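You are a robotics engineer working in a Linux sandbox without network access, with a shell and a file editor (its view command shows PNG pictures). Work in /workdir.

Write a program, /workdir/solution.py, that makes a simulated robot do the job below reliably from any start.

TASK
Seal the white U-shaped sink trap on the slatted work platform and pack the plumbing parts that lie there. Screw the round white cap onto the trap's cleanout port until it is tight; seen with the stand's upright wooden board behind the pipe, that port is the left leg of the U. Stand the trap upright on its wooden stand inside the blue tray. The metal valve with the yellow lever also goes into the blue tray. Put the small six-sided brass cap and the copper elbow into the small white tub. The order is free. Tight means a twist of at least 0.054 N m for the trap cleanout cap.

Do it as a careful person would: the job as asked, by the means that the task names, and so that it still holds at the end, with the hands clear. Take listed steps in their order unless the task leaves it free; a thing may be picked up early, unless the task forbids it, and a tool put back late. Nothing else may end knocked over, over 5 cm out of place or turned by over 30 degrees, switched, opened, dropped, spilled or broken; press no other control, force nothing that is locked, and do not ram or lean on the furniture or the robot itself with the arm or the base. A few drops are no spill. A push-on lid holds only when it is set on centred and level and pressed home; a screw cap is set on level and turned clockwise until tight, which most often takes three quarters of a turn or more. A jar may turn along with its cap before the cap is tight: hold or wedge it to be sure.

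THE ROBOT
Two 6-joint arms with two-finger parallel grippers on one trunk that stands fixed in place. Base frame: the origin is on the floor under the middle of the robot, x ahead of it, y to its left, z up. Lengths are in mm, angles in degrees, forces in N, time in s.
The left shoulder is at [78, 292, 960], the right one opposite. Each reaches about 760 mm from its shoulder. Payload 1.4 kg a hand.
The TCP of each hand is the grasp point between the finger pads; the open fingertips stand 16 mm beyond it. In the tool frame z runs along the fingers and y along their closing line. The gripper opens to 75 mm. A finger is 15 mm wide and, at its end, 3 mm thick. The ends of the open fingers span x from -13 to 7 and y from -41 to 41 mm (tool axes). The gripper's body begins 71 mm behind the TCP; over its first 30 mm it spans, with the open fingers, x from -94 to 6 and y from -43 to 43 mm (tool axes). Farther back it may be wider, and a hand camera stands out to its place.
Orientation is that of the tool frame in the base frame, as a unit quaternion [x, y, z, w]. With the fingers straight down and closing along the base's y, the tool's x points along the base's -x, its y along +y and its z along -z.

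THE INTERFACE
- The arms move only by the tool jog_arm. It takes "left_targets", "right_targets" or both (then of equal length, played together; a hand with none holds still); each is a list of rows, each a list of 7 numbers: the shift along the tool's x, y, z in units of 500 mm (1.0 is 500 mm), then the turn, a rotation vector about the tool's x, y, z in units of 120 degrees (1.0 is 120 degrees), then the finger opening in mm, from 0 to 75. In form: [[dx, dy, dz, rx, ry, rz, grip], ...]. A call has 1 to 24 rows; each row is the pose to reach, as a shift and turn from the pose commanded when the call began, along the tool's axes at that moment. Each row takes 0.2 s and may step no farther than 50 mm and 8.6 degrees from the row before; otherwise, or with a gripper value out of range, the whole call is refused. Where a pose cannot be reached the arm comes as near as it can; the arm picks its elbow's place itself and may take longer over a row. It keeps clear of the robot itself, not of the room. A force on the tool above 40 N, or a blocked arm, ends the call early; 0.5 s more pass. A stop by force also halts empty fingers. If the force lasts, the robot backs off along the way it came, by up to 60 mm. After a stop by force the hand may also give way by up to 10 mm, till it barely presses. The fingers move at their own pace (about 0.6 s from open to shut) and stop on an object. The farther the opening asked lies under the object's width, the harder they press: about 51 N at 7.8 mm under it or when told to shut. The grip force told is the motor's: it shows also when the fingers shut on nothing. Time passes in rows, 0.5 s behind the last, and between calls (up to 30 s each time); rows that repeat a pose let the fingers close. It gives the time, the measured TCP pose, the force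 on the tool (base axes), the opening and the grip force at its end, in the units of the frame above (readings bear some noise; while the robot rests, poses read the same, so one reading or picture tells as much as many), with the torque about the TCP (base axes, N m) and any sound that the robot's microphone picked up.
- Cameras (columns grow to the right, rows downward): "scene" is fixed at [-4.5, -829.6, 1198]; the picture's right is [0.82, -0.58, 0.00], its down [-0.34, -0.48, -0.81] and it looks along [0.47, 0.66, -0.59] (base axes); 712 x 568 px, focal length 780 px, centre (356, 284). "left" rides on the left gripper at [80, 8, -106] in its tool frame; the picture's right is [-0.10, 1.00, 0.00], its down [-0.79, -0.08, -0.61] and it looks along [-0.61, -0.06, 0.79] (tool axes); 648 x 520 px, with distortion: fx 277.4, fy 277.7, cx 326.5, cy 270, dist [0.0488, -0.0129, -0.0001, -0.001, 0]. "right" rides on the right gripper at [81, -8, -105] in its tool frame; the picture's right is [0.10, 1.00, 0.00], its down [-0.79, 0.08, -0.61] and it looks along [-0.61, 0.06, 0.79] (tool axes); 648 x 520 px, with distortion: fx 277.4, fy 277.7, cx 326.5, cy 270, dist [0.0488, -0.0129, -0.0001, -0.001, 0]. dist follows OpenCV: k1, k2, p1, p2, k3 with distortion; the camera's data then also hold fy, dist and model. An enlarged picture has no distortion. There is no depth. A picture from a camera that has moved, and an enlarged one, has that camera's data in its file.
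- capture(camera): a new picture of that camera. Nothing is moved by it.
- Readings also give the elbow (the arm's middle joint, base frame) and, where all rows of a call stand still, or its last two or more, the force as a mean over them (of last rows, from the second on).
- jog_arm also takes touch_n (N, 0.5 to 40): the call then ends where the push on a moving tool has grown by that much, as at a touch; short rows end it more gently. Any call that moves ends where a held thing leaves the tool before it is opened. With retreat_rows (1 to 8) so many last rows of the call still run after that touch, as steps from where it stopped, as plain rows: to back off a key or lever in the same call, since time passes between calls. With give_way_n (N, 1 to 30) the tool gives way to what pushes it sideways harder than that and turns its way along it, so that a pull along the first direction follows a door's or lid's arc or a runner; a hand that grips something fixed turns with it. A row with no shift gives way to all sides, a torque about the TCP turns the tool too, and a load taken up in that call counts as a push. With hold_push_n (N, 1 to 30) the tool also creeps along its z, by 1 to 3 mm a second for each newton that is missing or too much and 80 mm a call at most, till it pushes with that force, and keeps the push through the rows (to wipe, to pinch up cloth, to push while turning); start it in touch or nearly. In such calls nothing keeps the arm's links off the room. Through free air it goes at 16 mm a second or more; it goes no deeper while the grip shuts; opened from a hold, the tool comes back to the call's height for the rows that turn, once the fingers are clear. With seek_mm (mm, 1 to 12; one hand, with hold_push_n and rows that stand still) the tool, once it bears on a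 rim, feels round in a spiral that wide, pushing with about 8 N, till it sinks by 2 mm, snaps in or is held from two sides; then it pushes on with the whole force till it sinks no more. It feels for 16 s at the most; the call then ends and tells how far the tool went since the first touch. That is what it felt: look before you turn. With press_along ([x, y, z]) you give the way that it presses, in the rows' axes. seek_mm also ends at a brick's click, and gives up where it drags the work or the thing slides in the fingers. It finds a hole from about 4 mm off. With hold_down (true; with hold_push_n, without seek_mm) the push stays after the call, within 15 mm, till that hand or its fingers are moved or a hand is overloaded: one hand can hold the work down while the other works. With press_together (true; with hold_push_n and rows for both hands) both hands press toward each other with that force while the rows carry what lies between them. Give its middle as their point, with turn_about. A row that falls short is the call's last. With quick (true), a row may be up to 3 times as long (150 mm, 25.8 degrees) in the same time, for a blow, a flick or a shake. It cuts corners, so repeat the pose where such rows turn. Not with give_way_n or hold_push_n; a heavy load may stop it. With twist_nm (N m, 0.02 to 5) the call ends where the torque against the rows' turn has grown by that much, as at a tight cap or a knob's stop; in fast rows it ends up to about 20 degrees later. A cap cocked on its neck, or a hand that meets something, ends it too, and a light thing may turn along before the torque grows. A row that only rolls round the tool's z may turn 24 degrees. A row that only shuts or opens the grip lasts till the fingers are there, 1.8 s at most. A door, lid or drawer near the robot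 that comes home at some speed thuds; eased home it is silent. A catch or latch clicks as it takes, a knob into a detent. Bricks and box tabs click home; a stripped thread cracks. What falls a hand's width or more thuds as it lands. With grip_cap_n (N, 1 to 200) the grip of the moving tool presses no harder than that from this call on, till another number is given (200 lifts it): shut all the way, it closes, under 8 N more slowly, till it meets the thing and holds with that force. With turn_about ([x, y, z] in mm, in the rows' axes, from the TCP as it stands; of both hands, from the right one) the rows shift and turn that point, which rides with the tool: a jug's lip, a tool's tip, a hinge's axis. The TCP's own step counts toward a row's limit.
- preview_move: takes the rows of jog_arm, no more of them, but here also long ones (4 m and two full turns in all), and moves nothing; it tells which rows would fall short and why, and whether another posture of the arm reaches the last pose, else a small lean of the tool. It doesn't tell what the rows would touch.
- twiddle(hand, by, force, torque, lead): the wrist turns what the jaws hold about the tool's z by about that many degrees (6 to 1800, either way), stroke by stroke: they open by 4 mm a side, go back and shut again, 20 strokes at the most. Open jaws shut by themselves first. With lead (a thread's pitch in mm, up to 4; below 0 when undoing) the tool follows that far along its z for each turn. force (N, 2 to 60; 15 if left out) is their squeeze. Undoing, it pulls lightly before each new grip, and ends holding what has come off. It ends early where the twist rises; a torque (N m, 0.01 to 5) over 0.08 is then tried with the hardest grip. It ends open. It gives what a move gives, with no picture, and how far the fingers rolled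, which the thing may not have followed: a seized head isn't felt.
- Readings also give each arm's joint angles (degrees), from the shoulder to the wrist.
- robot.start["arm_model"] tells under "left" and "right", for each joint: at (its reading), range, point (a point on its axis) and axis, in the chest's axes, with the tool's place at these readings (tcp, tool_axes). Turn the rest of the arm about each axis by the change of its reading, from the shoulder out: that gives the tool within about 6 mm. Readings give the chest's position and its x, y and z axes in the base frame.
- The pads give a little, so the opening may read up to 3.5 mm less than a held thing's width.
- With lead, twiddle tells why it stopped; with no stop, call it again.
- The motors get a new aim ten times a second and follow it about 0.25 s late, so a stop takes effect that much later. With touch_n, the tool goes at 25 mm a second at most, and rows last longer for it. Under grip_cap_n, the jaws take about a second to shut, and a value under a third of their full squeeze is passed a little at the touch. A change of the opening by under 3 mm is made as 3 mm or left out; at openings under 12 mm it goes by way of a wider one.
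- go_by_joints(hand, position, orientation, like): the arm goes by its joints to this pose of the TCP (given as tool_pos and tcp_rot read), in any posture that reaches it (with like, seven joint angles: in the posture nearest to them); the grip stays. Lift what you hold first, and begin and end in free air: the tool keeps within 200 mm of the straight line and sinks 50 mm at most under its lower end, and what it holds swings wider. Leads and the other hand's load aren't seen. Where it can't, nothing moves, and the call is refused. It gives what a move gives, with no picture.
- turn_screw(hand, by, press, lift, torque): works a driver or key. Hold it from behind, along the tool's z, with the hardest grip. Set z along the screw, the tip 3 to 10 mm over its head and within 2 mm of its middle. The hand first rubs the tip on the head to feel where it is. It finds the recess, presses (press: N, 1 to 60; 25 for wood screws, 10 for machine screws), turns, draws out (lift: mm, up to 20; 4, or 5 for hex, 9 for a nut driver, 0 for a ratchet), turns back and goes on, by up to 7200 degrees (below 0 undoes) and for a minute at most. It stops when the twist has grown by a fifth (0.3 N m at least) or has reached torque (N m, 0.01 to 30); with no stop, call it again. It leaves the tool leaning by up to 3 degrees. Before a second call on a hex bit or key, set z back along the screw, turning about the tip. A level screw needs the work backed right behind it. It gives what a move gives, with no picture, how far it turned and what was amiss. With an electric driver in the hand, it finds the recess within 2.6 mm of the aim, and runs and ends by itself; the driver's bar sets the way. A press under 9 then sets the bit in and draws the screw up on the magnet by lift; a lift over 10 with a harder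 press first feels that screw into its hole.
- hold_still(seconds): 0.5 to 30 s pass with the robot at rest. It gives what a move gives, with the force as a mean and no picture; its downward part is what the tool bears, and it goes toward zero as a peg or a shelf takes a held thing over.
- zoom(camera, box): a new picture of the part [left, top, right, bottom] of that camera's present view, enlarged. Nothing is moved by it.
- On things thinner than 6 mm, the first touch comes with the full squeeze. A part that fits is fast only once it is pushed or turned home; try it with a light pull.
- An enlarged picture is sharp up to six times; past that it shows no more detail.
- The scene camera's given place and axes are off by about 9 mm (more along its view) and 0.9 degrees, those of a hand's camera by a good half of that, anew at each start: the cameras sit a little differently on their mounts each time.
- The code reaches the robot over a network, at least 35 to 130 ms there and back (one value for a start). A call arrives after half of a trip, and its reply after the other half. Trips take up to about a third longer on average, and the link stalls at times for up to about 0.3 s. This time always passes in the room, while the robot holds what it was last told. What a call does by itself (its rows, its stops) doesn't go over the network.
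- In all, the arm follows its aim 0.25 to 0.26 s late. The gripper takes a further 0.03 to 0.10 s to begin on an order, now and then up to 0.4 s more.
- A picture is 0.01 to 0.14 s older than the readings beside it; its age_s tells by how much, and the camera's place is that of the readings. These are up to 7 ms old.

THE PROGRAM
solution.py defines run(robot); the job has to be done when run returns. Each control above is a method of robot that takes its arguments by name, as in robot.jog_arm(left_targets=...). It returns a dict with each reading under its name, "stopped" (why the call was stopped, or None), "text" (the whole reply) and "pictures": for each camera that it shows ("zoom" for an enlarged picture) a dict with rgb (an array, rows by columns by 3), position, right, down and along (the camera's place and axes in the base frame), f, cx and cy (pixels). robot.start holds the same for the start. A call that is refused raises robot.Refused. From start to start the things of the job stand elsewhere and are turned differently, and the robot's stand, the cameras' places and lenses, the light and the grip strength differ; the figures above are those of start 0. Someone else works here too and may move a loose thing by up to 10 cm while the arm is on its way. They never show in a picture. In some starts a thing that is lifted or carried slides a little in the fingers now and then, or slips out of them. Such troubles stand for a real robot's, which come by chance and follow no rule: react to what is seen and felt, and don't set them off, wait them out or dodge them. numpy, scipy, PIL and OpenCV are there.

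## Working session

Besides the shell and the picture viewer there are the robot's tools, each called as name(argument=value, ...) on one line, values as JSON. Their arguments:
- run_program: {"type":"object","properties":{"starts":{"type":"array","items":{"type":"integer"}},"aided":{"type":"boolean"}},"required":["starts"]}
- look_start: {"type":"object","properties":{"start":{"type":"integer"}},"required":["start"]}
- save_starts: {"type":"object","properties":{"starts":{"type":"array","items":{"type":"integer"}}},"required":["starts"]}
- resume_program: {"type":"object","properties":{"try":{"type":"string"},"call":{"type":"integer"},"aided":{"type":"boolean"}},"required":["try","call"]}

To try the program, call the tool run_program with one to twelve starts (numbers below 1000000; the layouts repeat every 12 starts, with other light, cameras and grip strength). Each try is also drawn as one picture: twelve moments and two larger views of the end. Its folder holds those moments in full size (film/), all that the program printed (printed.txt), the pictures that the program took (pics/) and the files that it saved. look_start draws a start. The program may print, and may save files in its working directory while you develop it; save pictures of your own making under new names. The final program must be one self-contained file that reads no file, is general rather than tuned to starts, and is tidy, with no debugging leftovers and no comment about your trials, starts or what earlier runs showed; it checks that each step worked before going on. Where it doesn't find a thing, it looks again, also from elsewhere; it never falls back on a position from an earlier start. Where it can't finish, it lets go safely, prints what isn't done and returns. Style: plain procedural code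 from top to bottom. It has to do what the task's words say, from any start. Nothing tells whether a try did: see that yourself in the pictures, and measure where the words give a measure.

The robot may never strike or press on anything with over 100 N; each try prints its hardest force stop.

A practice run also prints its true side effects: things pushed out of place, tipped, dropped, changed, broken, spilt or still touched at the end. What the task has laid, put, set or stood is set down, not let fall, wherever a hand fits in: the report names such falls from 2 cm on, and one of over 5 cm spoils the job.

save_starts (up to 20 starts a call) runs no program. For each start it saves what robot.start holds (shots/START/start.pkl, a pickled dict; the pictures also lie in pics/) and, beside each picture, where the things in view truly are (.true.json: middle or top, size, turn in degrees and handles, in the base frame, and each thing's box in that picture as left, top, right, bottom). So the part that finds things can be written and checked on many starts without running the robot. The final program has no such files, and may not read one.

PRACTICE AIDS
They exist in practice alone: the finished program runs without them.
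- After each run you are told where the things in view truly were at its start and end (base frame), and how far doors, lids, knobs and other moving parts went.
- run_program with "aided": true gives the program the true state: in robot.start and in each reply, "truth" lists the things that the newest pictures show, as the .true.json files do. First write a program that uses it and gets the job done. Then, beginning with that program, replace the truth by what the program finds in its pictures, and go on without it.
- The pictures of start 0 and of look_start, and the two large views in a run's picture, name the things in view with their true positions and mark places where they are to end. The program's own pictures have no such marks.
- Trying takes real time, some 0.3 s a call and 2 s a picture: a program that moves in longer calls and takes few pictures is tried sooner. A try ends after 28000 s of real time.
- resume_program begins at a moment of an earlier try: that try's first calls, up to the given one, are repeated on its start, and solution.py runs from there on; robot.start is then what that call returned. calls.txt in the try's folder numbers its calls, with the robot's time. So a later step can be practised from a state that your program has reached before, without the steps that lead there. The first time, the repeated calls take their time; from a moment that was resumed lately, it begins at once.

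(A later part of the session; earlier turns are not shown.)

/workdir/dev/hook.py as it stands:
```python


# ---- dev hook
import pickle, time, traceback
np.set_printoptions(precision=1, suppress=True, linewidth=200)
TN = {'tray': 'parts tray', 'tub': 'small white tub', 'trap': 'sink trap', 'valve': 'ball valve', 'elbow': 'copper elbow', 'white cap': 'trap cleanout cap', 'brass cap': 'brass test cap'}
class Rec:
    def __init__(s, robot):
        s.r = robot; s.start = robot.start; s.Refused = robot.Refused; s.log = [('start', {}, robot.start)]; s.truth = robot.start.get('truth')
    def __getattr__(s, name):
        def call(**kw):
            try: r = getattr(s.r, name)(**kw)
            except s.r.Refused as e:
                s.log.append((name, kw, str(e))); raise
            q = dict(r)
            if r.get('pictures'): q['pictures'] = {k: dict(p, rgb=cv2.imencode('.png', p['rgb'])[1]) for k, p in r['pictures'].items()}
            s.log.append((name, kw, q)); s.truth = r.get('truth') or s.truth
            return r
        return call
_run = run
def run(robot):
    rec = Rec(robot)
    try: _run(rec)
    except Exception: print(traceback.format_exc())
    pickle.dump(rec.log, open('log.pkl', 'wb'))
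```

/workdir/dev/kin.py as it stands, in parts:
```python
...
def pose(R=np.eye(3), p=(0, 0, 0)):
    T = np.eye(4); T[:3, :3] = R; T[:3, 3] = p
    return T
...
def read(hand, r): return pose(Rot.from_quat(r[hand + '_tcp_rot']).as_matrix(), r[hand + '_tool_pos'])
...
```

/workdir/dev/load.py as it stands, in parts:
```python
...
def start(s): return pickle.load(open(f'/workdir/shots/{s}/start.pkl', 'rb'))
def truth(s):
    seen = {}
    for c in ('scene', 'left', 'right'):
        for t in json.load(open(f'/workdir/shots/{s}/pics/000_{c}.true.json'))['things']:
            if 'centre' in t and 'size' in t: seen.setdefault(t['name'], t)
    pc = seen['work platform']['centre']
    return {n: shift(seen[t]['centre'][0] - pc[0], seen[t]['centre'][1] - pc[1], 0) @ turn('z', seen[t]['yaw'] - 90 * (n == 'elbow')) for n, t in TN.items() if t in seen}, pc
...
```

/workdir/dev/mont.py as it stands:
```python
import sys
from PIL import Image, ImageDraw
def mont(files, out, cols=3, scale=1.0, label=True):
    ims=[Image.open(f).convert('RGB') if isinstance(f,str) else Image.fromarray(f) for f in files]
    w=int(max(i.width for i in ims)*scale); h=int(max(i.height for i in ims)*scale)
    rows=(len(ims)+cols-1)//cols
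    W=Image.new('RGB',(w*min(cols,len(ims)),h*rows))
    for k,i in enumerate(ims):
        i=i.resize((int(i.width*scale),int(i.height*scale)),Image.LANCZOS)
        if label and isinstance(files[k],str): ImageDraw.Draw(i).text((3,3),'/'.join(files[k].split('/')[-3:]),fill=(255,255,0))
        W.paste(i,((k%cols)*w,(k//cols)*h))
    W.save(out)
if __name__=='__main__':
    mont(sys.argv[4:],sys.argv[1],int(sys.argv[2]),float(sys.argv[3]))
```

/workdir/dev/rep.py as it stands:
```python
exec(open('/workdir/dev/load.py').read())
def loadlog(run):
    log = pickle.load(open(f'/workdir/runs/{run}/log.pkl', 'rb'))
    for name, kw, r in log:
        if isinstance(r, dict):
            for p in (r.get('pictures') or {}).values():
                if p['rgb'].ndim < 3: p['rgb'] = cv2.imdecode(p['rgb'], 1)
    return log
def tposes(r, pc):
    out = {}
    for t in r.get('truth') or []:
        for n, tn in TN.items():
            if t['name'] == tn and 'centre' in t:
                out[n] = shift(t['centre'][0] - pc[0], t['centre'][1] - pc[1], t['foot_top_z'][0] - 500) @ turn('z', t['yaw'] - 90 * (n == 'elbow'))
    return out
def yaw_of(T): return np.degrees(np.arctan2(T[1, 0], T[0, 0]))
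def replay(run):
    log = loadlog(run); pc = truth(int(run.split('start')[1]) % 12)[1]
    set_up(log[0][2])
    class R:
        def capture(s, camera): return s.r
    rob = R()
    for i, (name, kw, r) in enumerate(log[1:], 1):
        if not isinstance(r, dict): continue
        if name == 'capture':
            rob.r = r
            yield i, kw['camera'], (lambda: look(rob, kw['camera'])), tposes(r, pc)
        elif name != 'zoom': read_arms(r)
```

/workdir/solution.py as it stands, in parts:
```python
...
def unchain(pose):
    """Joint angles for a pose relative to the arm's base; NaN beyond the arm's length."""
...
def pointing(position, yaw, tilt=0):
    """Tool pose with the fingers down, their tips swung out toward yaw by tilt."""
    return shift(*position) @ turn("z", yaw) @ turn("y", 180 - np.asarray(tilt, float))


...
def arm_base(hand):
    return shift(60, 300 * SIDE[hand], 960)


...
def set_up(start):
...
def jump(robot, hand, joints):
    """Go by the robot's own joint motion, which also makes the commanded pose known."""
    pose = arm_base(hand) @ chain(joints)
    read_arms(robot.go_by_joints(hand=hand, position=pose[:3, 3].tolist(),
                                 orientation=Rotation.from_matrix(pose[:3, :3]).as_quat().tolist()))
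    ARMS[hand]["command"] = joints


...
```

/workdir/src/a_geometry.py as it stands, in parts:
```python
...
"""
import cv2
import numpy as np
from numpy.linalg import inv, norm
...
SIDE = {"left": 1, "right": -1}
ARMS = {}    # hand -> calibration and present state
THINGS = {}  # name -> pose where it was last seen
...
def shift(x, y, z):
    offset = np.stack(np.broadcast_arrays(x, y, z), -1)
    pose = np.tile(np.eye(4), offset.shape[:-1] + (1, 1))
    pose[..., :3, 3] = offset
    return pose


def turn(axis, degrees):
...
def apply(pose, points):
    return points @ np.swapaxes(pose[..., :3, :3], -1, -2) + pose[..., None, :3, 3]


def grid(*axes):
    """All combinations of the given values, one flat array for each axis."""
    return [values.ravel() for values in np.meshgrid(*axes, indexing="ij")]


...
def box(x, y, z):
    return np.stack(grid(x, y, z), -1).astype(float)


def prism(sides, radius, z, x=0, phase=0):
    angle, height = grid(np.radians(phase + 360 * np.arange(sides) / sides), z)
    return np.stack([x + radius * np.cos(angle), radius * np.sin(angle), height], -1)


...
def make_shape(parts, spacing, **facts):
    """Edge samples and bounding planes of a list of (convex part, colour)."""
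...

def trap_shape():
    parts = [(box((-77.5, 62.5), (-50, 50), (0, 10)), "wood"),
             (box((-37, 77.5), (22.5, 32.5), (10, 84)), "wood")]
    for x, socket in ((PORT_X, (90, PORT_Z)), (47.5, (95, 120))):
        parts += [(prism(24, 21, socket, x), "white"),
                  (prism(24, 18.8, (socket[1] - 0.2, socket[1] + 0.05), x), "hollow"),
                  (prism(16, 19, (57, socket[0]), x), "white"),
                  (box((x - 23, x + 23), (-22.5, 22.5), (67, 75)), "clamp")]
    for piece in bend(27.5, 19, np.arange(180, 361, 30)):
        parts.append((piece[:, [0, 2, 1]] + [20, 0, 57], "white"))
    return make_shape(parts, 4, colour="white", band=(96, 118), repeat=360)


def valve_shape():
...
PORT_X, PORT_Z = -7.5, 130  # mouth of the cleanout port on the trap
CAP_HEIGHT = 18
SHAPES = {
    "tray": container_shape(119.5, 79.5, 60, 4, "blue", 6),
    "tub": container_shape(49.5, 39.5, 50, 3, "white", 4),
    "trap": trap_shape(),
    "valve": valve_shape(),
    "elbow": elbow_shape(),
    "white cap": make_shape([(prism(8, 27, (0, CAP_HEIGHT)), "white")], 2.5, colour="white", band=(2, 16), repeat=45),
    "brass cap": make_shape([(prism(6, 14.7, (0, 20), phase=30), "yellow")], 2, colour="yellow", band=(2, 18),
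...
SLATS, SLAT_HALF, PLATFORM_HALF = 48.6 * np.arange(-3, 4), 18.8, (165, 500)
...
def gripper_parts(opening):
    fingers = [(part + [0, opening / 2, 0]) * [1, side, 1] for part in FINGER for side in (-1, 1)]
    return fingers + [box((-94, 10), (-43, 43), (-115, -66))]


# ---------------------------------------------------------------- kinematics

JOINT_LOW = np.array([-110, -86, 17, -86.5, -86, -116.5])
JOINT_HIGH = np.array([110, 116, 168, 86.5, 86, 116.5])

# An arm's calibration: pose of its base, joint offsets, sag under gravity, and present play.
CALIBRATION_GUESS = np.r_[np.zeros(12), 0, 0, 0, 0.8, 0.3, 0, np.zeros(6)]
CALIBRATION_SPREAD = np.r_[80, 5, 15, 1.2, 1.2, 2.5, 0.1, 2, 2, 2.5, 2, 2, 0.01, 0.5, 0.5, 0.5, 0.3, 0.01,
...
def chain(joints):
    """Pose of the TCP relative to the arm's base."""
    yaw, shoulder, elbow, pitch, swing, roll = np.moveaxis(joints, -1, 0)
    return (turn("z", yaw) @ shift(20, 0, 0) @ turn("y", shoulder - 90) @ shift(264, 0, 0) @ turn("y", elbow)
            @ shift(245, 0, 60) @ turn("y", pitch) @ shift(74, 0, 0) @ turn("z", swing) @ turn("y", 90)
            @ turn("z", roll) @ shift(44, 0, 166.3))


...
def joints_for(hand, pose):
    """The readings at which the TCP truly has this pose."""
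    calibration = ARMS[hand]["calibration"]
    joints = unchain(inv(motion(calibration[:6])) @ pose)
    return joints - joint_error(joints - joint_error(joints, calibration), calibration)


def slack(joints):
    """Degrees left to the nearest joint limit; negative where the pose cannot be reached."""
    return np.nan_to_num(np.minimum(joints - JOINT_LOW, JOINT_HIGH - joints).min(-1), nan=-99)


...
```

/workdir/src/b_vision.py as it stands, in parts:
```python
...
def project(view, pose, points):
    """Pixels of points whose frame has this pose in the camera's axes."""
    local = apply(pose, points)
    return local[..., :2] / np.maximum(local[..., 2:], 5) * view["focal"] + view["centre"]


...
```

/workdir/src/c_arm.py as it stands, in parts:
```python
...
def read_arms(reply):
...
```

run_program(starts=[0], aided=true)

```text
start 0: the program ran to its end; ended at 238 s after 144 calls; force stops 0; side effects: none; picture: runs/013_start0/film.png
truly, at the start (base frame, mm): sink trap middle [451.0, -105.0, 565.0], turned -79.0 degrees; parts tray top [581.0, -391.0, 503.0], turned -78.0 degrees; brass test cap middle [356.0, 226.0, 510.0], turned 83.0 degrees; small white tub middle [636.0, 260.0, 525.0], turned 179.0 degrees; copper elbow middle [371.0, 144.0, 512.0], turned -54.0 degrees; ball valve middle [564.0, 124.0, 522.0], turned -19.0 degrees; parts tray middle [581.0, -391.0, 530.0], turned -78.0 degrees; trap cleanout cap middle [420.0, 30.0, 509.0], turned 0.0 degrees; ball valve lever middle [578.0, 119.0, 548.0], turned to 0.0 degrees (shut 90.0, open 0.0); work platform middle [503.0, -51.0, 460.0], turned 90.0 degrees
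truly, at the end (base frame, mm): sink trap middle [455.0, -90.0, 565.0], turned 107.0 degrees; parts tray top [581.0, -391.0, 503.0], turned -78.0 degrees; brass test cap middle [356.0, 226.0, 510.0], turned 83.0 degrees; small white tub middle [636.0, 260.0, 525.0], turned 179.0 degrees; copper elbow middle [371.0, 144.0, 512.0], turned -54.0 degrees; ball valve middle [564.0, 124.0, 522.0], turned -19.0 degrees; parts tray middle [581.0, -391.0, 530.0], turned -78.0 degrees; trap cleanout cap middle [457.0, -97.0, 639.0], turned -49.0 degrees; work platform middle [503.0, -51.0, 460.0], turned 90.0 degrees; ball valve lever middle [578.0, 119.0, 548.0], turned to 0.0 degrees (shut 90.0, open 0.0)
truly, parts that move: ball valve lever turns from 90 (shut) to 0 (open) degrees: 0 at the start, 0 to 0 on the way, 0 at the end
, 565] 0
18 est [ 1.6  1.6 18.3] true [ 1.4  1.6 19. ] -55 -79 [451, -105, 565] 0
13 est [-1.9 -0.6 12.5] true [-2.6 -0.4 13. ] -55 -79 [451, -105, 565] 0
9 est [-1.4 -0.5  9.2] true [-1.6 -0.4 10. ] -55 -79 [451, -105, 565] 0
-3 est [ 0.6 -1.8  5.2] true [ 0.2 -1.4  6. ] -56 -81 [454, -101, 566] 1
135 2.8 [ 0.  -0.4  5. ] 170 -82 [454, -101, 565] 0 [2.5, 2.3, 0.2] 0.07 49.2 {}
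270 3.2 [ 0.  -0.4  3. ] 36 -82 [455, -101, 565] 0 [3.3, 2.8, 0.7] 0.06 49.2 {}
405 -0.1 [-0.1  0.6  2. ] -99 -83 [456, -102, 565] 0 [4.7, 3.2, -0.8] 0.09 49.2 {}
427.5 0.1 [-0.1 -0.4  2. ] -121 -83 [457, -101, 565] 0 [-4.4, -1.3, 8.3] 0.05 49.2 {}
450.0 -0.3 [-0.1 -0.4  1. ] -143 -83 [457, -101, 565] 0 [3.7, 2.2, 7.2] 0.08 49.2 {}
472.5 -0.6 [-0.1 -0.4  1. ] -166 -83 [457, -101, 565] 0 [-4.5, -1.4, 9.2] 0.02 49.2 {}
495.0 -0.9 [-0.1 -0.4  1. ] 172 -83 [457, -101, 565] 0 [2.7, 1.7, 5.7] 0.03 49.2 {}
517.5 -1.1 [-0.1 -0.4  1. ] 149 -83 [457, -101, 565] 0 [3.3, 1.9, 4.5] 0.08 49.2 {}
540.0 -1.8 [-0.1  0.6  0. ] 127 -83 [457, -102, 565] 0 [2.8, 2.8, 4.6] 0.15 49.2 {}
562.5 -0.9 [ 0.1 -0.4  0. ] 106 -97 [457, -101, 565] 0 [-3.9, -1.5, 8.3] 0.26 49.2 {}
585.0 -0.7 [ 0.4 -0.6  0. ] 84 -119 [454, -98, 565] 0 [-4.3, -0.9, 9.7] 0.27 49.2 {}
607.5 -0.9 [0.  0.5 0. ] 61 -143 [451, -100, 565] 0 [-5.1, -3.1, 8.3] 0.18 49.2 {}
630.0 -0.7 [-0.2 -0.1  0. ] 39 -164 [448, -98, 565] 0 [3.2, 2.1, 5.2] 0.36 49.2 {}
652.5 -1.0 [-0.4 -0.1  0. ] 17 173 [449, -96, 565] 0 [4.2, 2.7, 5.3] 0.22 49.2 {}
675.0 -1.3 [-0.5  0.8  0. ] -6 150 [450, -95, 565] 0 [0.5, -0.5, 6.9] 0.18 49.2 {}
697.5 -1.3 [ 0.2 -0.3  0. ] -27 130 [452, -90, 565] 0 [2.2, 0.9, 7.6] 0.43 49.2 {}
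720.0 -1.3 [-0.2  0.2  0. ] -49 107 [454, -88, 565] 0 [-3.4, -0.7, 9.1] 0.33 49.2 {}
lift 0 30 [0.8 0.2 0. ] -49 107 [447, -93, 580] 1 [-0.2  1.9  0.5 -1.2  0.   0.1] [ 0.  -3.  -1.3  1.7 -1.3 -0. ] [3.8, 3.1, -6.6] 49.0
lift 0 40 [1.8 0.2 0. ] -49 107 [448, -93, 594] 1 [-0.1  1.5  0.2 -0.5  0.  -0.1] [ 0.  -3.  -1.3  1.8 -1.3 -0. ] [-1.3, -1.4, -6.8] 49.2
lift 0 30 [-1.2  0.2  0. ] -49 107 [458, -88, 596] 1 [-0.1 -0.   0.1 -0.8  0.  -0.1] [ 0.  -3.1 -1.4  1.3 -1.3 -0.1] [4.3, 2.1, -4.8] 49.1
lift 3 40 [-0.2  0.2  0. ] -49 107 [454, -91, 601] 0 [-0.1  0.2  0.9 -1.2 -0.3 -0. ] [ 0.  -3.1 -1.3  1.4 -1.4 -0.1] [2.7, 1.4, -5.7] 48.7
lift 3 30 [-0.2  0.2  0. ] -49 107 [456, -90, 597] 0 [-0.  -0.1  0.1 -0.1 -0.2 -0.1] [ 0.  -3.1 -1.3  1.4 -1.4 -0.1] [-3.7, -3.1, -1.3] 49.3
end [-46.7 -38.6 187.7] -116  cap:[457, -97, 639],-49,0 trap:[455, -90, 565],107,0
```

```bash
cd /workdir; cat > dev/x4.py <<'E'
def run(robot):
    set_up(robot.start); out = []
    jump(robot, 'left', unchain(inv(arm_base('left')) @ pointing((250, 420, 830), 25)))
    for p, y, t in (((330, -330, 720), 60, 0), ((330, -330, 720), -30, 0), ((330, -330, 720), 60, 30)):
        jump(robot, 'right', unchain(inv(arm_base('right')) @ pointing(p, y, t)))
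        S = robot.start['pictures']['scene']; c = (np.array(p) + [0, 0, 110] - S['position']) @ np.array([S['right'], S['down'], S['along']]).T
        u, v = c[:2] / c[2] * S['f'] + [S['cx'], S['cy']]
        robot.zoom(camera='scene', box=[int(u - 190), max(0, int(v - 150)), int(u + 190), int(v + 150)])
E
cat src/[a-c]_*.py dev/x4.py dev/hook.py > solution.py
```

```text
(no output)
```

run_program(starts=[0], aided=true)

```text
start 0: the program ran to its end; ended at 5 s after 7 calls; force stops 0; side effects: none; picture: runs/014_start0/film.png
truly, at the start (base frame, mm): sink trap middle [451.0, -105.0, 565.0], turned -79.0 degrees; parts tray top [581.0, -391.0, 503.0], turned -78.0 degrees; brass test cap middle [356.0, 226.0, 510.0], turned 83.0 degrees; small white tub middle [636.0, 260.0, 525.0], turned 179.0 degrees; copper elbow middle [371.0, 144.0, 512.0], turned -54.0 degrees; ball valve middle [564.0, 124.0, 522.0], turned -19.0 degrees; parts tray middle [581.0, -391.0, 530.0], turned -78.0 degrees; trap cleanout cap middle [420.0, 30.0, 509.0], turned 0.0 degrees; ball valve lever middle [578.0, 119.0, 548.0], turned to 0.0 degrees (shut 90.0, open 0.0); work platform middle [503.0, -51.0, 460.0], turned 90.0 degrees
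truly, at the end (base frame, mm): sink trap middle [451.0, -105.0, 565.0], turned -79.0 degrees; parts tray top [581.0, -391.0, 503.0], turned -78.0 degrees; brass test cap middle [356.0, 226.0, 510.0], turned 83.0 degrees; small white tub middle [636.0, 260.0, 525.0], turned 179.0 degrees; copper elbow middle [371.0, 144.0, 512.0], turned -54.0 degrees; ball valve middle [564.0, 124.0, 522.0], turned -19.0 degrees; parts tray middle [581.0, -391.0, 530.0], turned -78.0 degrees; work platform middle [503.0, -51.0, 460.0], turned 90.0 degrees; trap cleanout cap middle [420.0, 30.0, 509.0], turned 0.0 degrees
truly, parts that move: ball valve lever turns from 90 (shut) to 0 (open) degrees: 0 at the start, 0 to 0 on the way, 0 at the end
```

```bash
cd /workdir; cat > dev/r2.py <<'E'
exec(open('/workdir/dev/rep.py').read())
log = loadlog('014_start0'); set_up(log[0][2]); k = 0
def camera_parts():
    cam = shift(80, 0, -106) @ turn('y', -37.7)
    return [apply(cam, box((-21, 21), (-29, 29), (-25, 0))), prism(8, 36, (-200, -100), x=-44), box((-20, 90), (-15, 15), (-150, -115))]
for name, kw, r in log[1:]:
    if name == 'zoom':
        p = r['pictures']['zoom']; v = dict(focal=np.array([p['f']] * 2), centre=np.array([p['cx'], p['cy']]))
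        C = shift(*p['position']); C[:3, :3] = np.array([p['right'], p['down'], p['along']]).T
        T = inv(C) @ arm_base('right') @ chain(ARMS['right']['joints'])
        im = np.clip((p['rgb'] / 255.) ** 0.55 * 255, 0, 255).astype(np.uint8).copy()
        for P in gripper_parts(75) + camera_parts():
            cv2.polylines(im, [cv2.convexHull(project(v, T, P).round().astype(np.int32))], True, (255, 0, 0), 1)
        cv2.imwrite(f'/tmp/o{k}.png', im[..., ::-1]); k += 1; print(im.shape)
    else: read_arms(r)
E
python dev/r2.py; python dev/mont.py /tmp/m.png 3 0.8 /tmp/o[0-2].png
```

```text
(568, 712, 3)
(568, 712, 3)
(568, 712, 3)
```

View /tmp/m.png

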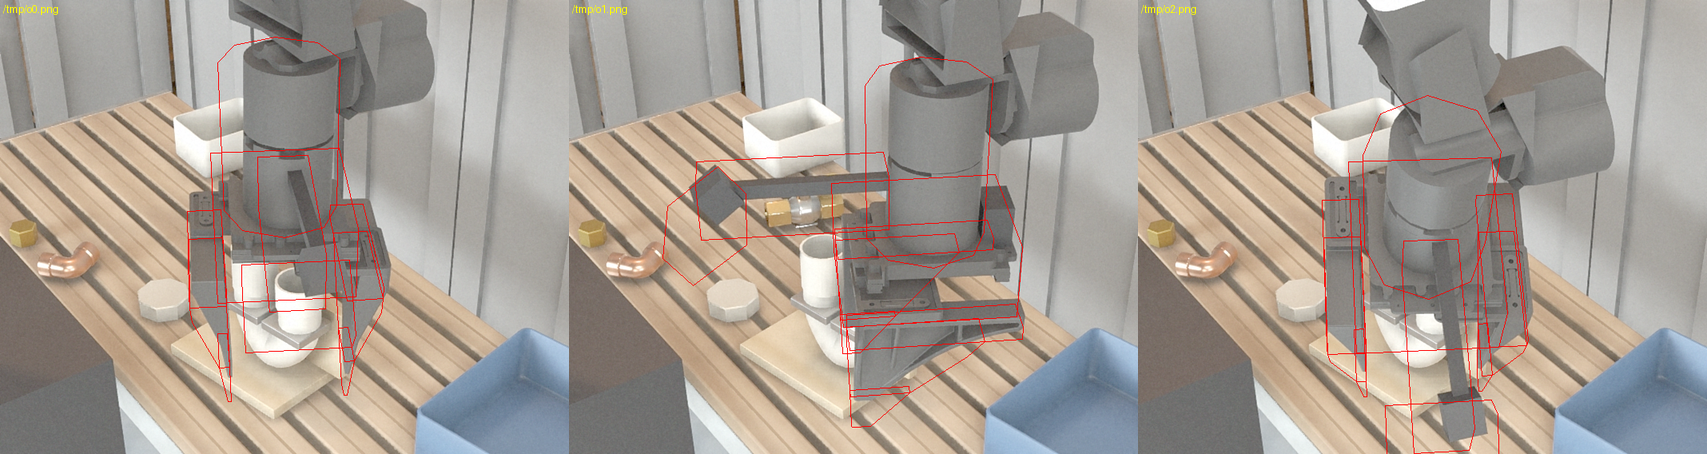

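```bash
cd /workdir
python - <<'E'
s=open('src/a_geometry.py').read()
s=s.replace('''def trap_shape():
''','''def trap_shape(cap=None):
    """The trap on its stand; cap is the pose of the white cap on it, if it is on."""
''')
s=s.replace('''        parts.append((piece[:, [0, 2, 1]] + [20, 0, 57], "white"))
''','''        parts.append((piece[:, [0, 2, 1]] + [20, 0, 57], "white"))
    if cap is not None:
        parts.append((apply(cap, CAP), "white"))
''')
s=s.replace('''CAP_HEIGHT = 18
''','''FLOOR = 3                   # height of the containers' floors
CAP = prism(8, 27, (0, 18))
''')
s=s.replace('''make_shape([(prism(8, 27, (0, CAP_HEIGHT)), "white")], 2.5''','''make_shape([(CAP, "white")], 2.5''')
s=s.replace('''    return fingers + [box((-94, 10), (-43, 43), (-115, -66))]
''','''    return fingers + [box((-94, 10), (-43, 43), (-115, -66))]


@cache
def hand_points(opening):
    """Points on the edges of the gripper, the wrist, and the camera with its stalk."""
    camera = apply(shift(87, 0, -115) @ turn("y", -38), box((-13, 13), (-21, 21), (-13, 13)))
    parts = gripper_parts(opening) + [camera, box((0, 80), (-14, 14), (-131, -119)), prism(6, 36, (-240, -115), -44)]
    return make_shape([(part, "black") for part in parts], 8)["points"]
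''')
s=s.replace('''import cv2
''','''from functools import cache

import cv2
''',1)
open('src/a_geometry.py','w').write(s)
E
cat > src/d_plan.py <<'E'


# ---------------------------------------------------------------- planning

HOMES = {"elbow": "tub", "brass cap": "tub", "valve": "tray", "trap": "tray"}
MAP_HALF = np.array([360, 660])  # of the obstacle map, which has a cell for each mm
PINCH = 8                        # how far beyond the TCP things are taken
OPEN_TO_TAKE, OPEN_TO_LEAVE = 18, 10
RELAY_COST = 60                  # of setting a thing down on the way and taking it anew
TILTS = (0, 10, 20, 27, 34, 40, 45, 50)


def grasp_table(*groups):
    """Tool poses on a thing, from groups of (point, yaws, tilts, width, cost)."""
    rows = [(pointing(point, yaw, tilt) @ shift(0, 0, -PINCH), width, cost + 0.3 * abs(tilt))
            for point, yaws, tilts, width, cost in groups for yaw in yaws for tilt in tilts]
    return dict(zip(("poses", "widths", "costs"), map(np.array, zip(*rows))))


def trap_grasps(cap=None):
    """The trap is taken by its port, or by the cap once that is on."""
    if cap is None:
        return grasp_table(((PORT_X, 0, 115), (-30, 0, 30, 150, 180, 210), TILTS[:6], 42, 0))
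    return grasp_table(((PORT_X, 0, cap[2, 3] + 8), yaw_of(cap) + FLATS, TILTS[:6], 50, 0))


FLATS = 22.5 + 45 * np.arange(8)
GRASPS = {
    "trap": trap_grasps(),
    "white cap": grasp_table(((0, 0, 12), FLATS, TILTS[:5], 50, 0)),
    "brass cap": grasp_table(((0, 0, 12), range(30, 360, 60), (-15,) + TILTS, 26, 0)),
    "elbow": grasp_table(((-17, 11.2, 12.5), (0, 180), TILTS, 25, 0), ((11.2, -17, 12.5), (90, 270), TILTS, 25, 0)),
    "valve": grasp_table(((0, 0, 17), (0, 180), (-15,) + TILTS, 35, 0),
                         ((-33, 0, 17), (0, 180), TILTS, 27, 15), ((33, 0, 17), (0, 180), TILTS, 27, 15),
                         ((17, 0, 50), (90, 270), (10, 20, 30, 40, 50, 55, 60), 50, 250)),
}


def yaw_of(pose):
    return np.degrees(np.arctan2(pose[1, 0], pose[0, 0]))


def spots(xs, ys, zs, yaws):
    x, y, z, yaw = grid(xs, ys, zs, yaws)
    return shift(x, y, z) @ turn("z", yaw)


def some(mask, count):
    """Up to count indices, spread evenly over those where the mask holds."""
    return np.random.default_rng(0).permutation(np.flatnonzero(mask))[:count]


def obstacle_map(things, without=None):
    """Heights of the obstacles and, for each height, every cell's distance from what is at least that high."""
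    heights = np.zeros(2 * MAP_HALF, np.uint8)
    for name in things.keys() - {without}:
        layer = np.zeros_like(heights)
        for corners, colour in sorted(SHAPES[name]["parts"], key=lambda part: part[0][:, 2].max()):
            corners = apply(things[name], corners)
            hull = cv2.convexHull((corners[:, :2] + MAP_HALF)[:, ::-1].round().astype(np.int32))
            if colour != "hollow" or "room" in SHAPES[name]:
                cv2.fillConvexPoly(layer, hull, FLOOR if colour == "hollow" else 3 * int(corners[:, 2].max() / 3 + 2))
        heights = np.maximum(heights, layer)
    levels = np.unique(heights)
    distances = [cv2.distanceTransform(np.uint8(heights < level), cv2.DIST_L2, 5).clip(0, 99).astype(np.uint8)
                 for level in [*levels, 255]]
    return levels, np.array(distances)


def clearance(obstacles, poses, points):
    """For each pose, the least level distance between the points and an obstacle."""
    levels, distances = obstacles
    layer_at = np.searchsorted(levels, np.arange(256)).astype(np.int32)
    gaps = np.zeros(len(poses))
    for first in range(0, len(poses), 200):
        part = poses[first:first + 200].astype(np.float32)
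        x, y, z = (part[:, k] @ np.c_[points, np.ones(len(points))].T.astype(np.float32) for k in range(3))
        i, j = ((value + half + 0.5).clip(0, 2 * half - 1).astype(np.int32) for value, half in zip((x, y), MAP_HALF))
        gaps[first:first + 200] = distances[layer_at[z.clip(0, 255).astype(np.int32)], i, j].min(1)
    return gaps


def body_points(name, count=200):
    """Points on a thing's edges, kept off the floor that it stands on."""
    points = SHAPES[name]["points"]
    return np.maximum(points[::len(points) // count + 1], [-np.inf, -np.inf, FLOOR + 2])


def crowding(gap):
    return np.where(gap > 2, 200 / np.clip(gap - 1, 1, 25) - 8, np.inf)


def strain(hand, poses):
    """Cost of poses near the arm's limits; the last stretch of the elbow gains little reach and counts more."""
    joints = joints_for(hand, poses)
    left = np.fmin(slack(joints), (joints[..., 2] - JOINT_LOW[2]) / 3)
    return np.where(left > 0, 100 / (np.clip(left, 0, 19) + 1) - 5, np.inf)


def grasp_costs(hand, obstacles, places, grasps, wider, onward=shift(0, 0, 70)):
    """Cost of each grasp (columns) on a thing in each place (rows), where the arm must also reach onward from it."""
    tools = places[:, None] @ grasps["poses"]
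    costs = strain(hand, tools)
    able = np.isfinite(costs)
    costs[able] += 0.5 * strain(hand, onward @ tools[able])
    for width in np.unique(grasps["widths"]):
        able = np.isfinite(costs) & (grasps["widths"] == width)
        costs[able] += crowding(clearance(obstacles, tools[able], hand_points(min(width + wider, 75))))
    return costs


def about_port(degrees):
    """A clockwise turn about the axis of the trap's port."""
    axis = shift(*apply(THINGS["trap"], np.array([[PORT_X, 0, 0]]))[0])
    return axis @ turn("z", -np.asarray(degrees, float)) @ inv(axis)


def platform_places(name):
    """Free places on the middle of the platform, each on a slat. Places are given in the frame of their anchor."""
    places = spots(SLATS[1:-1], np.arange(-280, 281, 28), [0], np.arange(0, SHAPES[name]["repeat"], 22.5))
    reach = abs(apply(places, body_points(name))[..., 0]).max(1)
    costs = 3 * crowding(clearance(obstacle_map(THINGS, name), places, body_points(name)) / 2)
    keep = some(np.isfinite(costs) & (reach < PLATFORM_HALF[0]), 900)
    return dict(anchor=None, places=places[keep], costs=costs[keep])


def screwing_cost(places):
    """How awkward it is to screw the cap on with the trap in each of these places."""
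    ports = places @ shift(PORT_X, 0, PORT_Z + 20)
    costs = []
    for hand in SIDE:
        outward = ports[:, :2, 3] - ARMS[hand]["calibration"][:2]
        yaws = np.degrees(np.arctan2(outward[:, 1], outward[:, 0]))
        costs.append(sum(strain(hand, pointing(ports[:, :3, 3].T, yaws + roll)) for roll in (-70, 0, 70)))
    obstacles = obstacle_map(THINGS, "trap")
    swept = [places @ shift(PORT_X, 0, 0) @ turn("z", angle) @ shift(-PORT_X, 0, 0) for angle in (0, -20, -40)]
    gap = np.min([clearance(obstacles, poses, body_points("trap")) for poses in swept], axis=0)
    return 2 * np.min(costs, axis=0) + crowding(np.maximum(gap, 2.5))


def working_places():
    """Places for the trap where the cap is easily screwed on, the nearer the better."""
    goal = platform_places("trap")
    distance = norm(goal["places"][:, :2, 3] - THINGS["trap"][:2, 3], axis=1)
    return dict(goal, costs=goal["costs"] + screwing_cost(goal["places"]) + 0.1 * distance)


def port_places():
    places = spots([PORT_X], [0], [PORT_Z + 12], np.arange(0, 45, 7.5))
    return dict(anchor="trap", places=places, costs=np.zeros(len(places)))


def is_packed(name):
    if name not in THINGS or HOMES[name] not in THINGS:
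        return False
    x, y, z = (inv(THINGS[HOMES[name]]) @ THINGS[name])[:3, 3]
    return (np.abs([x, y]) < SHAPES[HOMES[name]]["room"]).all() and z < 40


def home_places(name, partner=None):
    """Places for a thing in its container that leave room for a partner that is still to come."""
    home = THINGS[HOMES[name]]
    xs, ys = (6 * np.arange(-(half // 6), half // 6 + 1) for half in SHAPES[HOMES[name]]["room"])
    places = spots(xs, ys, [FLOOR], np.arange(0, SHAPES[name]["repeat"], 15))
    costs = crowding(clearance(obstacle_map(THINGS, name), home @ places, body_points(name)))
    places, costs = places[np.isfinite(costs)], costs[np.isfinite(costs)]
    if partner:
        costs += partner_costs(name, home @ places, partner)
    keep = some(np.isfinite(costs), 600)
    falls = [0] if name == "trap" else [0, 12, 28]
    return dict(anchor=HOMES[name], places=np.vstack([shift(0, 0, fall) @ places[keep] for fall in falls]),
                costs=np.concatenate([costs[keep] + 5 * fall for fall in falls]))


def partner_costs(name, places, partner):
    """For each place of a thing, the least cost of then adding its partner."""
    goal, grasps = home_places(partner), GRASPS[partner]
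    obstacles = obstacle_map(THINGS, partner)
    totals = np.min([leaving_costs(hand, partner, goal, obstacles) for hand in SIDE], axis=0) + grasps["costs"]
    alone, best = obstacle_map({name: np.eye(4)}), np.full(len(places), np.inf)
    for row in some(np.isfinite(totals.min(1)), 120):
        grasp, place = totals[row].argmin(), THINGS[goal["anchor"]] @ goal["places"][row]
        fingers = apply(grasps["poses"][grasp], hand_points(grasps["widths"][grasp] + OPEN_TO_LEAVE))
        points = apply(place, np.vstack([body_points(partner, 150), fingers]))
        gaps = clearance(alone, inv(places), points[points[:, 2] < 65])
        best = np.minimum(best, totals[row, grasp] + crowding(gaps))
    return best


def leaving_costs(hand, name, goal, obstacles, grasps=None):
    """Cost of leaving a thing in each place of a goal (rows) with each grasp (columns)."""
    places = THINGS.get(goal["anchor"], np.eye(4)) @ goal["places"]
    onward = about_port(60) if goal["anchor"] == "trap" else shift(0, 0, 70)
    return goal["costs"][:, None] + grasp_costs(hand, obstacles, places, grasps or GRASPS[name], OPEN_TO_LEAVE, onward)


def plan_step(name, goal):
    """The cheapest next step that takes a thing to a goal, or to a place from where it gets there."""
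    obstacles, grasps = obstacle_map(THINGS, name), GRASPS[name]

    def onward_costs(places, leaving):
        return np.array([grasp_costs(hand, obstacles, places, grasps, OPEN_TO_TAKE) + grasps["costs"] + costs
                         for hand, costs in zip(SIDE, leaving)])

    def best_step(goal):
        leaving = [leaving_costs(hand, name, goal, obstacles).min(0, initial=np.inf) for hand in SIDE]
        totals = onward_costs(THINGS[name][None], leaving)[:, 0]
        hand, grasp = np.unravel_index(totals.argmin(), totals.shape)
        return dict(cost=totals.min(), name=name, hand=list(SIDE)[hand], grasp=grasps["poses"][grasp],
                    width=grasps["widths"][grasp], goal=goal), leaving

    step, leaving = best_step(goal)
    if step["cost"] > np.min(leaving) + RELAY_COST:
        relay = platform_places(name)
        relay["costs"] += onward_costs(relay["places"], leaving).min((0, 2)) + RELAY_COST
        step = min(step, best_step(relay)[0], key=lambda step: step["cost"])
    return step
E
cat > dev/p1.py <<'E'
exec(open('/workdir/dev/load.py').read())
def tilt_of(G): return round(np.degrees(np.arccos(np.clip(-G[2, 2], -1, 1))))
def do(step, t0):
    n, h, goal = step['name'], step['hand'], step['goal']
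    if not np.isfinite(step['cost']): print('   ', n, 'IMPOSSIBLE'); return False
    ob = obstacle_map(THINGS, n); one = dict(poses=step['grasp'][None], widths=np.array([step['width']]))
    c = leaving_costs(h, n, goal, ob, one)[:, 0]; P = THINGS.get(goal['anchor'], np.eye(4)) @ goal['places'][c.argmin()]
    a, b = THINGS[n] @ step['grasp'], P @ step['grasp']
    ja, jb = joints_for(h, a), joints_for(h, b)
    print(f"    {n:9} {h[0]} c{step['cost']:.0f} w{step['width']} t{tilt_of(a)} -> {goal['anchor']} {goal['places'][c.argmin()][:3, 3].round().astype(int)} y{yaw_of(goal['places'][c.argmin()]):.0f} elb {ja[2]:.0f},{jb[2]:.0f} sl {slack(ja):.0f},{slack(jb):.0f} gap",
          *[int(x[0]) for x in (clearance(ob, a[None], hand_points(step['width'] + 18)), clearance(ob, b[None], hand_points(step['width'] + 10)), clearance(ob, P[None], body_points(n)))], f'{time.time() - t0:.1f}s')
    THINGS[n] = P; return True
for s in map(int, sys.argv[1:]):
    set_up(start(s)); tr, pc = truth(s); THINGS.update(tr); print('layout', s)
    SHAPES['trap'] = trap_shape(); GRASPS['trap'] = trap_grasps()
    for h in SIDE: ARMS[h]['calibration'][:3] = arm_base(h)[:3, 3] - [pc[0], pc[1], 500]
    for _ in range(4):
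        t0 = time.time(); todo = [n for n in ('elbow', 'brass cap') if not is_packed(n)]
        if not todo or not do(min((plan_step(n, home_places(n, *set(todo) - {n})) for n in todo), key=lambda s: s['cost']), t0): break
    for _ in range(3):
        t0 = time.time()
        if is_packed('valve') or not do(plan_step('valve', home_places('valve', 'trap')), t0): break
    t0 = time.time(); now = screwing_cost(THINGS['trap'][None])[0]; st = plan_step('trap', working_places()); print(f"    screwing here {now:.0f}")
    if now > st['cost'] + RELAY_COST: do(st, t0)
    t0 = time.time(); st = plan_step('white cap', port_places()); do(st, t0)
    if st['goal']['anchor'] is None: do(plan_step('white cap', port_places()), t0)
    del THINGS['white cap']; cap = shift(PORT_X, 0, PORT_Z) @ turn('z', 10); SHAPES['trap'] = trap_shape(cap); GRASPS['trap'] = trap_grasps(cap)
    for _ in range(2):
        t0 = time.time()
        if is_packed('trap') or not do(plan_step('trap', home_places('trap')), t0): break
E
(python dev/p1.py 0 1 2 3 4 5 > /tmp/a.txt 2>&1 &  python dev/p1.py 6 7 8 9 10 11 > /tmp/b.txt 2>&1; wait); cat /tmp/a.txt /tmp/b.txt
```

```text
layout 0
    brass cap l c298 w26 t34 -> tub [ 6 -6 15] y0 elb 120,37 sl 35,14 gap 45 6 17 2.2s
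    elbow IMPOSSIBLE
    valve     l c139 w35 t34 -> None [  0 168   0] y45 elb 66,62 sl 24,24 gap 61 70 50 3.8s
    valve     r c66 w35 t45 -> tray [30 18  3] y90 elb 40,65 sl 11,21 gap 61 34 14 2.7s
    screwing here 2
    white cap r c7 w50 t20 -> trap [ -8   0 142] y7 elb 61,97 sl 24,58 gap 33 99 99 0.2s
    trap      r c18 w50 t20 -> tray [-84  18   3] y-90 elb 91,63 sl 53,41 gap 99 99 12 0.3s
layout 1
    brass cap l c233 w26 t27 -> tub [-6 -6  3] y45 elb 86,31 sl 32,11 gap 54 7 16 2.0s
    elbow IMPOSSIBLE
    valve     r c70 w27 t40 -> tray [-24   6   3] y180 elb 43,81 sl 14,28 gap 8 20 50 3.8s
    screwing here inf
    trap      r c33 w42 t20 -> None [-49 -28   0] y23 elb 53,93 sl 34,51 gap 99 99 37 0.5s
    white cap r c8 w50 t20 -> trap [ -8   0 142] y0 elb 62,97 sl 24,58 gap 23 99 99 0.3s
    trap      r c10 w50 t0 -> tray [ 84 -18   3] y90 elb 74,63 sl 46,41 gap 99 99 13 0.3s
layout 2
    brass cap l c208 w26 t27 -> tub [ 0 -6  3] y0 elb 72,50 sl 27,19 gap 19 11 16 2.2s
    elbow IMPOSSIBLE
    valve     l c90 w35 t20 -> None [-97 -28   0] y-45 elb 60,69 sl 24,28 gap 38 32 50 3.5s
    valve     r c12 w35 t0 -> tray [-12  -6   3] y90 elb 63,70 sl 26,29 gap 27 31 27 2.7s
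    screwing here inf
    trap      l c43 w42 t40 -> None [-49 224   0] y-158 elb 60,120 sl 33,48 gap 99 99 46 0.5s
    white cap l c5 w50 t0 -> trap [ -8   0 142] y0 elb 69,97 sl 27,22 gap 17 99 99 0.2s
    trap      l c47 w50 t40 -> tray [ 84 -24   3] y90 elb 103,26 sl 39,9 gap 99 99 12 0.3s
layout 3
    brass cap l c198 w26 t20 -> tub [0 0 3] y0 elb 97,45 sl 36,18 gap 57 12 22 1.8s
    elbow IMPOSSIBLE
    valve     l c115 w35 t34 -> None [-97 168   0] y-158 elb 56,109 sl 21,36 gap 88 32 45 3.1s
    valve     r c38 w35 t40 -> tray [18  6  3] y-120 elb 38,63 sl 12,23 gap 29 17 26 2.4s
    screwing here 3
    white cap l c9 w50 t20 -> trap [ -8   0 142] y38 elb 83,74 sl 32,48 gap 20 99 99 0.2s
    trap      r c9 w50 t0 -> tray [-84  18   3] y-90 elb 83,84 sl 22,49 gap 99 99 13 0.3s
layout 4
    elbow     l c200 w25 t0 -> tub [-6  0  3] y-90 elb 79,36 sl 31,7 gap 13 10 12 2.3s
    brass cap IMPOSSIBLE
    valve     l c122 w27 t45 -> None [-97 196   0] y-135 elb 41,94 sl 12,29 gap 66 43 56 3.3s
    valve     r c27 w35 t34 -> tray [60 -6  3] y-105 elb 50,76 sl 18,29 gap 58 21 26 2.7s
    screwing here 88
    trap      r c8 w42 t0 -> None [-49 -56   0] y23 elb 61,67 sl 25,40 gap 99 99 52 0.4s
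    white cap r c7 w50 t20 -> trap [ -8   0 142] y0 elb 62,101 sl 24,59 gap 48 99 99 0.2s
    trap      r c9 w50 t0 -> tray [-84  18   3] y-90 elb 80,120 sl 48,48 gap 99 99 13 0.4s
layout 5
    elbow     l c246 w25 t34 -> tub [12 -6  3] y180 elb 103,42 sl 31,15 gap 63 10 7 2.1s
    brass cap IMPOSSIBLE
    valve     r c50 w35 t45 -> tray [-42 -12   3] y90 elb 37,95 sl 9,31 gap 71 27 21 2.6s
    screwing here inf
    trap      r c38 w42 t40 -> None [-49 -56   0] y180 elb 40,116 sl 23,47 gap 99 99 60 0.4s
    white cap r c14 w50 t0 -> trap [ -8   0 142] y7 elb 48,66 sl 6,44 gap 42 99 99 0.2s
    trap      r c10 w50 t0 -> tray [ 84 -18   3] y90 elb 77,87 sl 39,52 gap 99 99 12 0.3s
layout 6
    brass cap l c194 w26 t20 -> tub [0 0 3] y0 elb 52,66 sl 21,27 gap 58 12 22 2.7s
    elbow IMPOSSIBLE
    valve     l c127 w27 t45 -> None [ -97 -140    0] y-67 elb 34,62 sl 9,20 gap 76 32 47 3.8s
    valve     r c23 w35 t0 -> tray [30  6  3] y-90 elb 92,68 sl 35,27 gap 31 31 27 3.1s
    screwing here 27
    white cap r c10 w50 t20 -> trap [ -8   0 142] y0 elb 50,71 sl 20,38 gap 50 99 99 0.2s
    trap      r c18 w50 t27 -> tray [-84  18   3] y-90 elb 94,64 sl 53,41 gap 99 99 13 0.3s
layout 7
    brass cap l c285 w26 t34 -> tub [-6  0 15] y30 elb 49,43 sl 18,17 gap 45 8 24 1.8s
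    elbow IMPOSSIBLE
    valve     l c399 w50 t60 -> None [-97 168   0] y-158 elb 42,104 sl 10,25 gap 30 58 45 3.2s
    valve     r c61 w27 t45 -> tray [-24   0   3] y0 elb 83,61 sl 26,19 gap 35 23 49 2.6s
    screwing here 3
    white cap r c48 w50 t10 -> trap [ -8   0 142] y0 elb 23,86 sl 6,54 gap 10 99 99 0.3s
    trap      r c15 w50 t20 -> tray [ 84 -18   3] y90 elb 95,75 sl 55,47 gap 99 99 13 0.3s
layout 8
    brass cap l c192 w26 t20 -> tub [0 0 3] y0 elb 111,59 sl 38,24 gap 35 11 21 2.1s
    elbow IMPOSSIBLE
    valve     l c108 w35 t45 -> None [ -97 -168    0] y-67 elb 36,55 sl 11,17 gap 38 45 56 3.1s
    valve     r c22 w35 t0 -> tray [36 18  3] y165 elb 92,59 sl 32,15 gap 42 20 32 2.4s
    screwing here inf
    trap      r c12 w42 t0 -> None [ -49 -112    0] y90 elb 54,75 sl 16,43 gap 99 99 77 0.4s
    white cap r c11 w50 t27 -> trap [ -8   0 142] y0 elb 56,85 sl 21,23 gap 50 99 99 0.2s
    trap      r c17 w50 t27 -> tray [-84  18   3] y-90 elb 108,73 sl 59,45 gap 99 99 13 0.3s
layout 9
    brass cap l c180 w26 t20 -> tub [0 0 3] y0 elb 70,83 sl 25,32 gap 23 13 22 2.3s
    elbow IMPOSSIBLE
    valve     r c65 w35 t50 -> tray [ 36 -18   3] y90 elb 40,112 sl 10,14 gap 10 27 15 2.7s
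    screwing here inf
    trap      r c19 w42 t20 -> None [-49 -56   0] y0 elb 62,100 sl 38,53 gap 99 99 60 0.5s
    white cap r c5 w50 t10 -> trap [ -8   0 142] y7 elb 58,94 sl 24,57 gap 31 99 99 0.2s
    trap      r c9 w50 t0 -> tray [-84  18   3] y-90 elb 76,92 sl 47,54 gap 99 99 13 0.3s
layout 10
    elbow     l c170 w25 t0 -> tub [-6  0  3] y0 elb 96,92 sl 23,35 gap 59 10 12 2.5s
    brass cap IMPOSSIBLE
    valve     r c54 w27 t45 -> tray [30  0  3] y180 elb 38,96 sl 10,29 gap 59 16 43 2.7s
    screwing here 48
    white cap r c4 w50 t10 -> trap [ -8   0 142] y15 elb 75,64 sl 30,16 gap 64 99 99 0.2s
    trap      r c11 w50 t0 -> tray [-84  24   3] y-90 elb 64,85 sl 25,51 gap 99 99 12 0.3s
layout 11
    elbow     l c165 w25 t0 -> tub [-6  0  3] y-90 elb 108,112 sl 37,38 gap 35 11 13 2.4s
    brass cap IMPOSSIBLE
    valve     l c110 w35 t34 -> None [49 56  0] y180 elb 46,60 sl 18,22 gap 99 55 63 3.7s
    valve     r c34 w35 t34 -> tray [-54 -12   3] y90 elb 56,99 sl 21,36 gap 52 18 21 2.6s
    screwing here 0
    white cap r c4 w50 t0 -> trap [ -8   0 142] y23 elb 49,97 sl 19,58 gap 33 99 99 0.2s
    trap      r c11 w50 t0 -> tray [60 42  3] y180 elb 95,67 sl 55,29 gap 99 99 12 0.3s
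```

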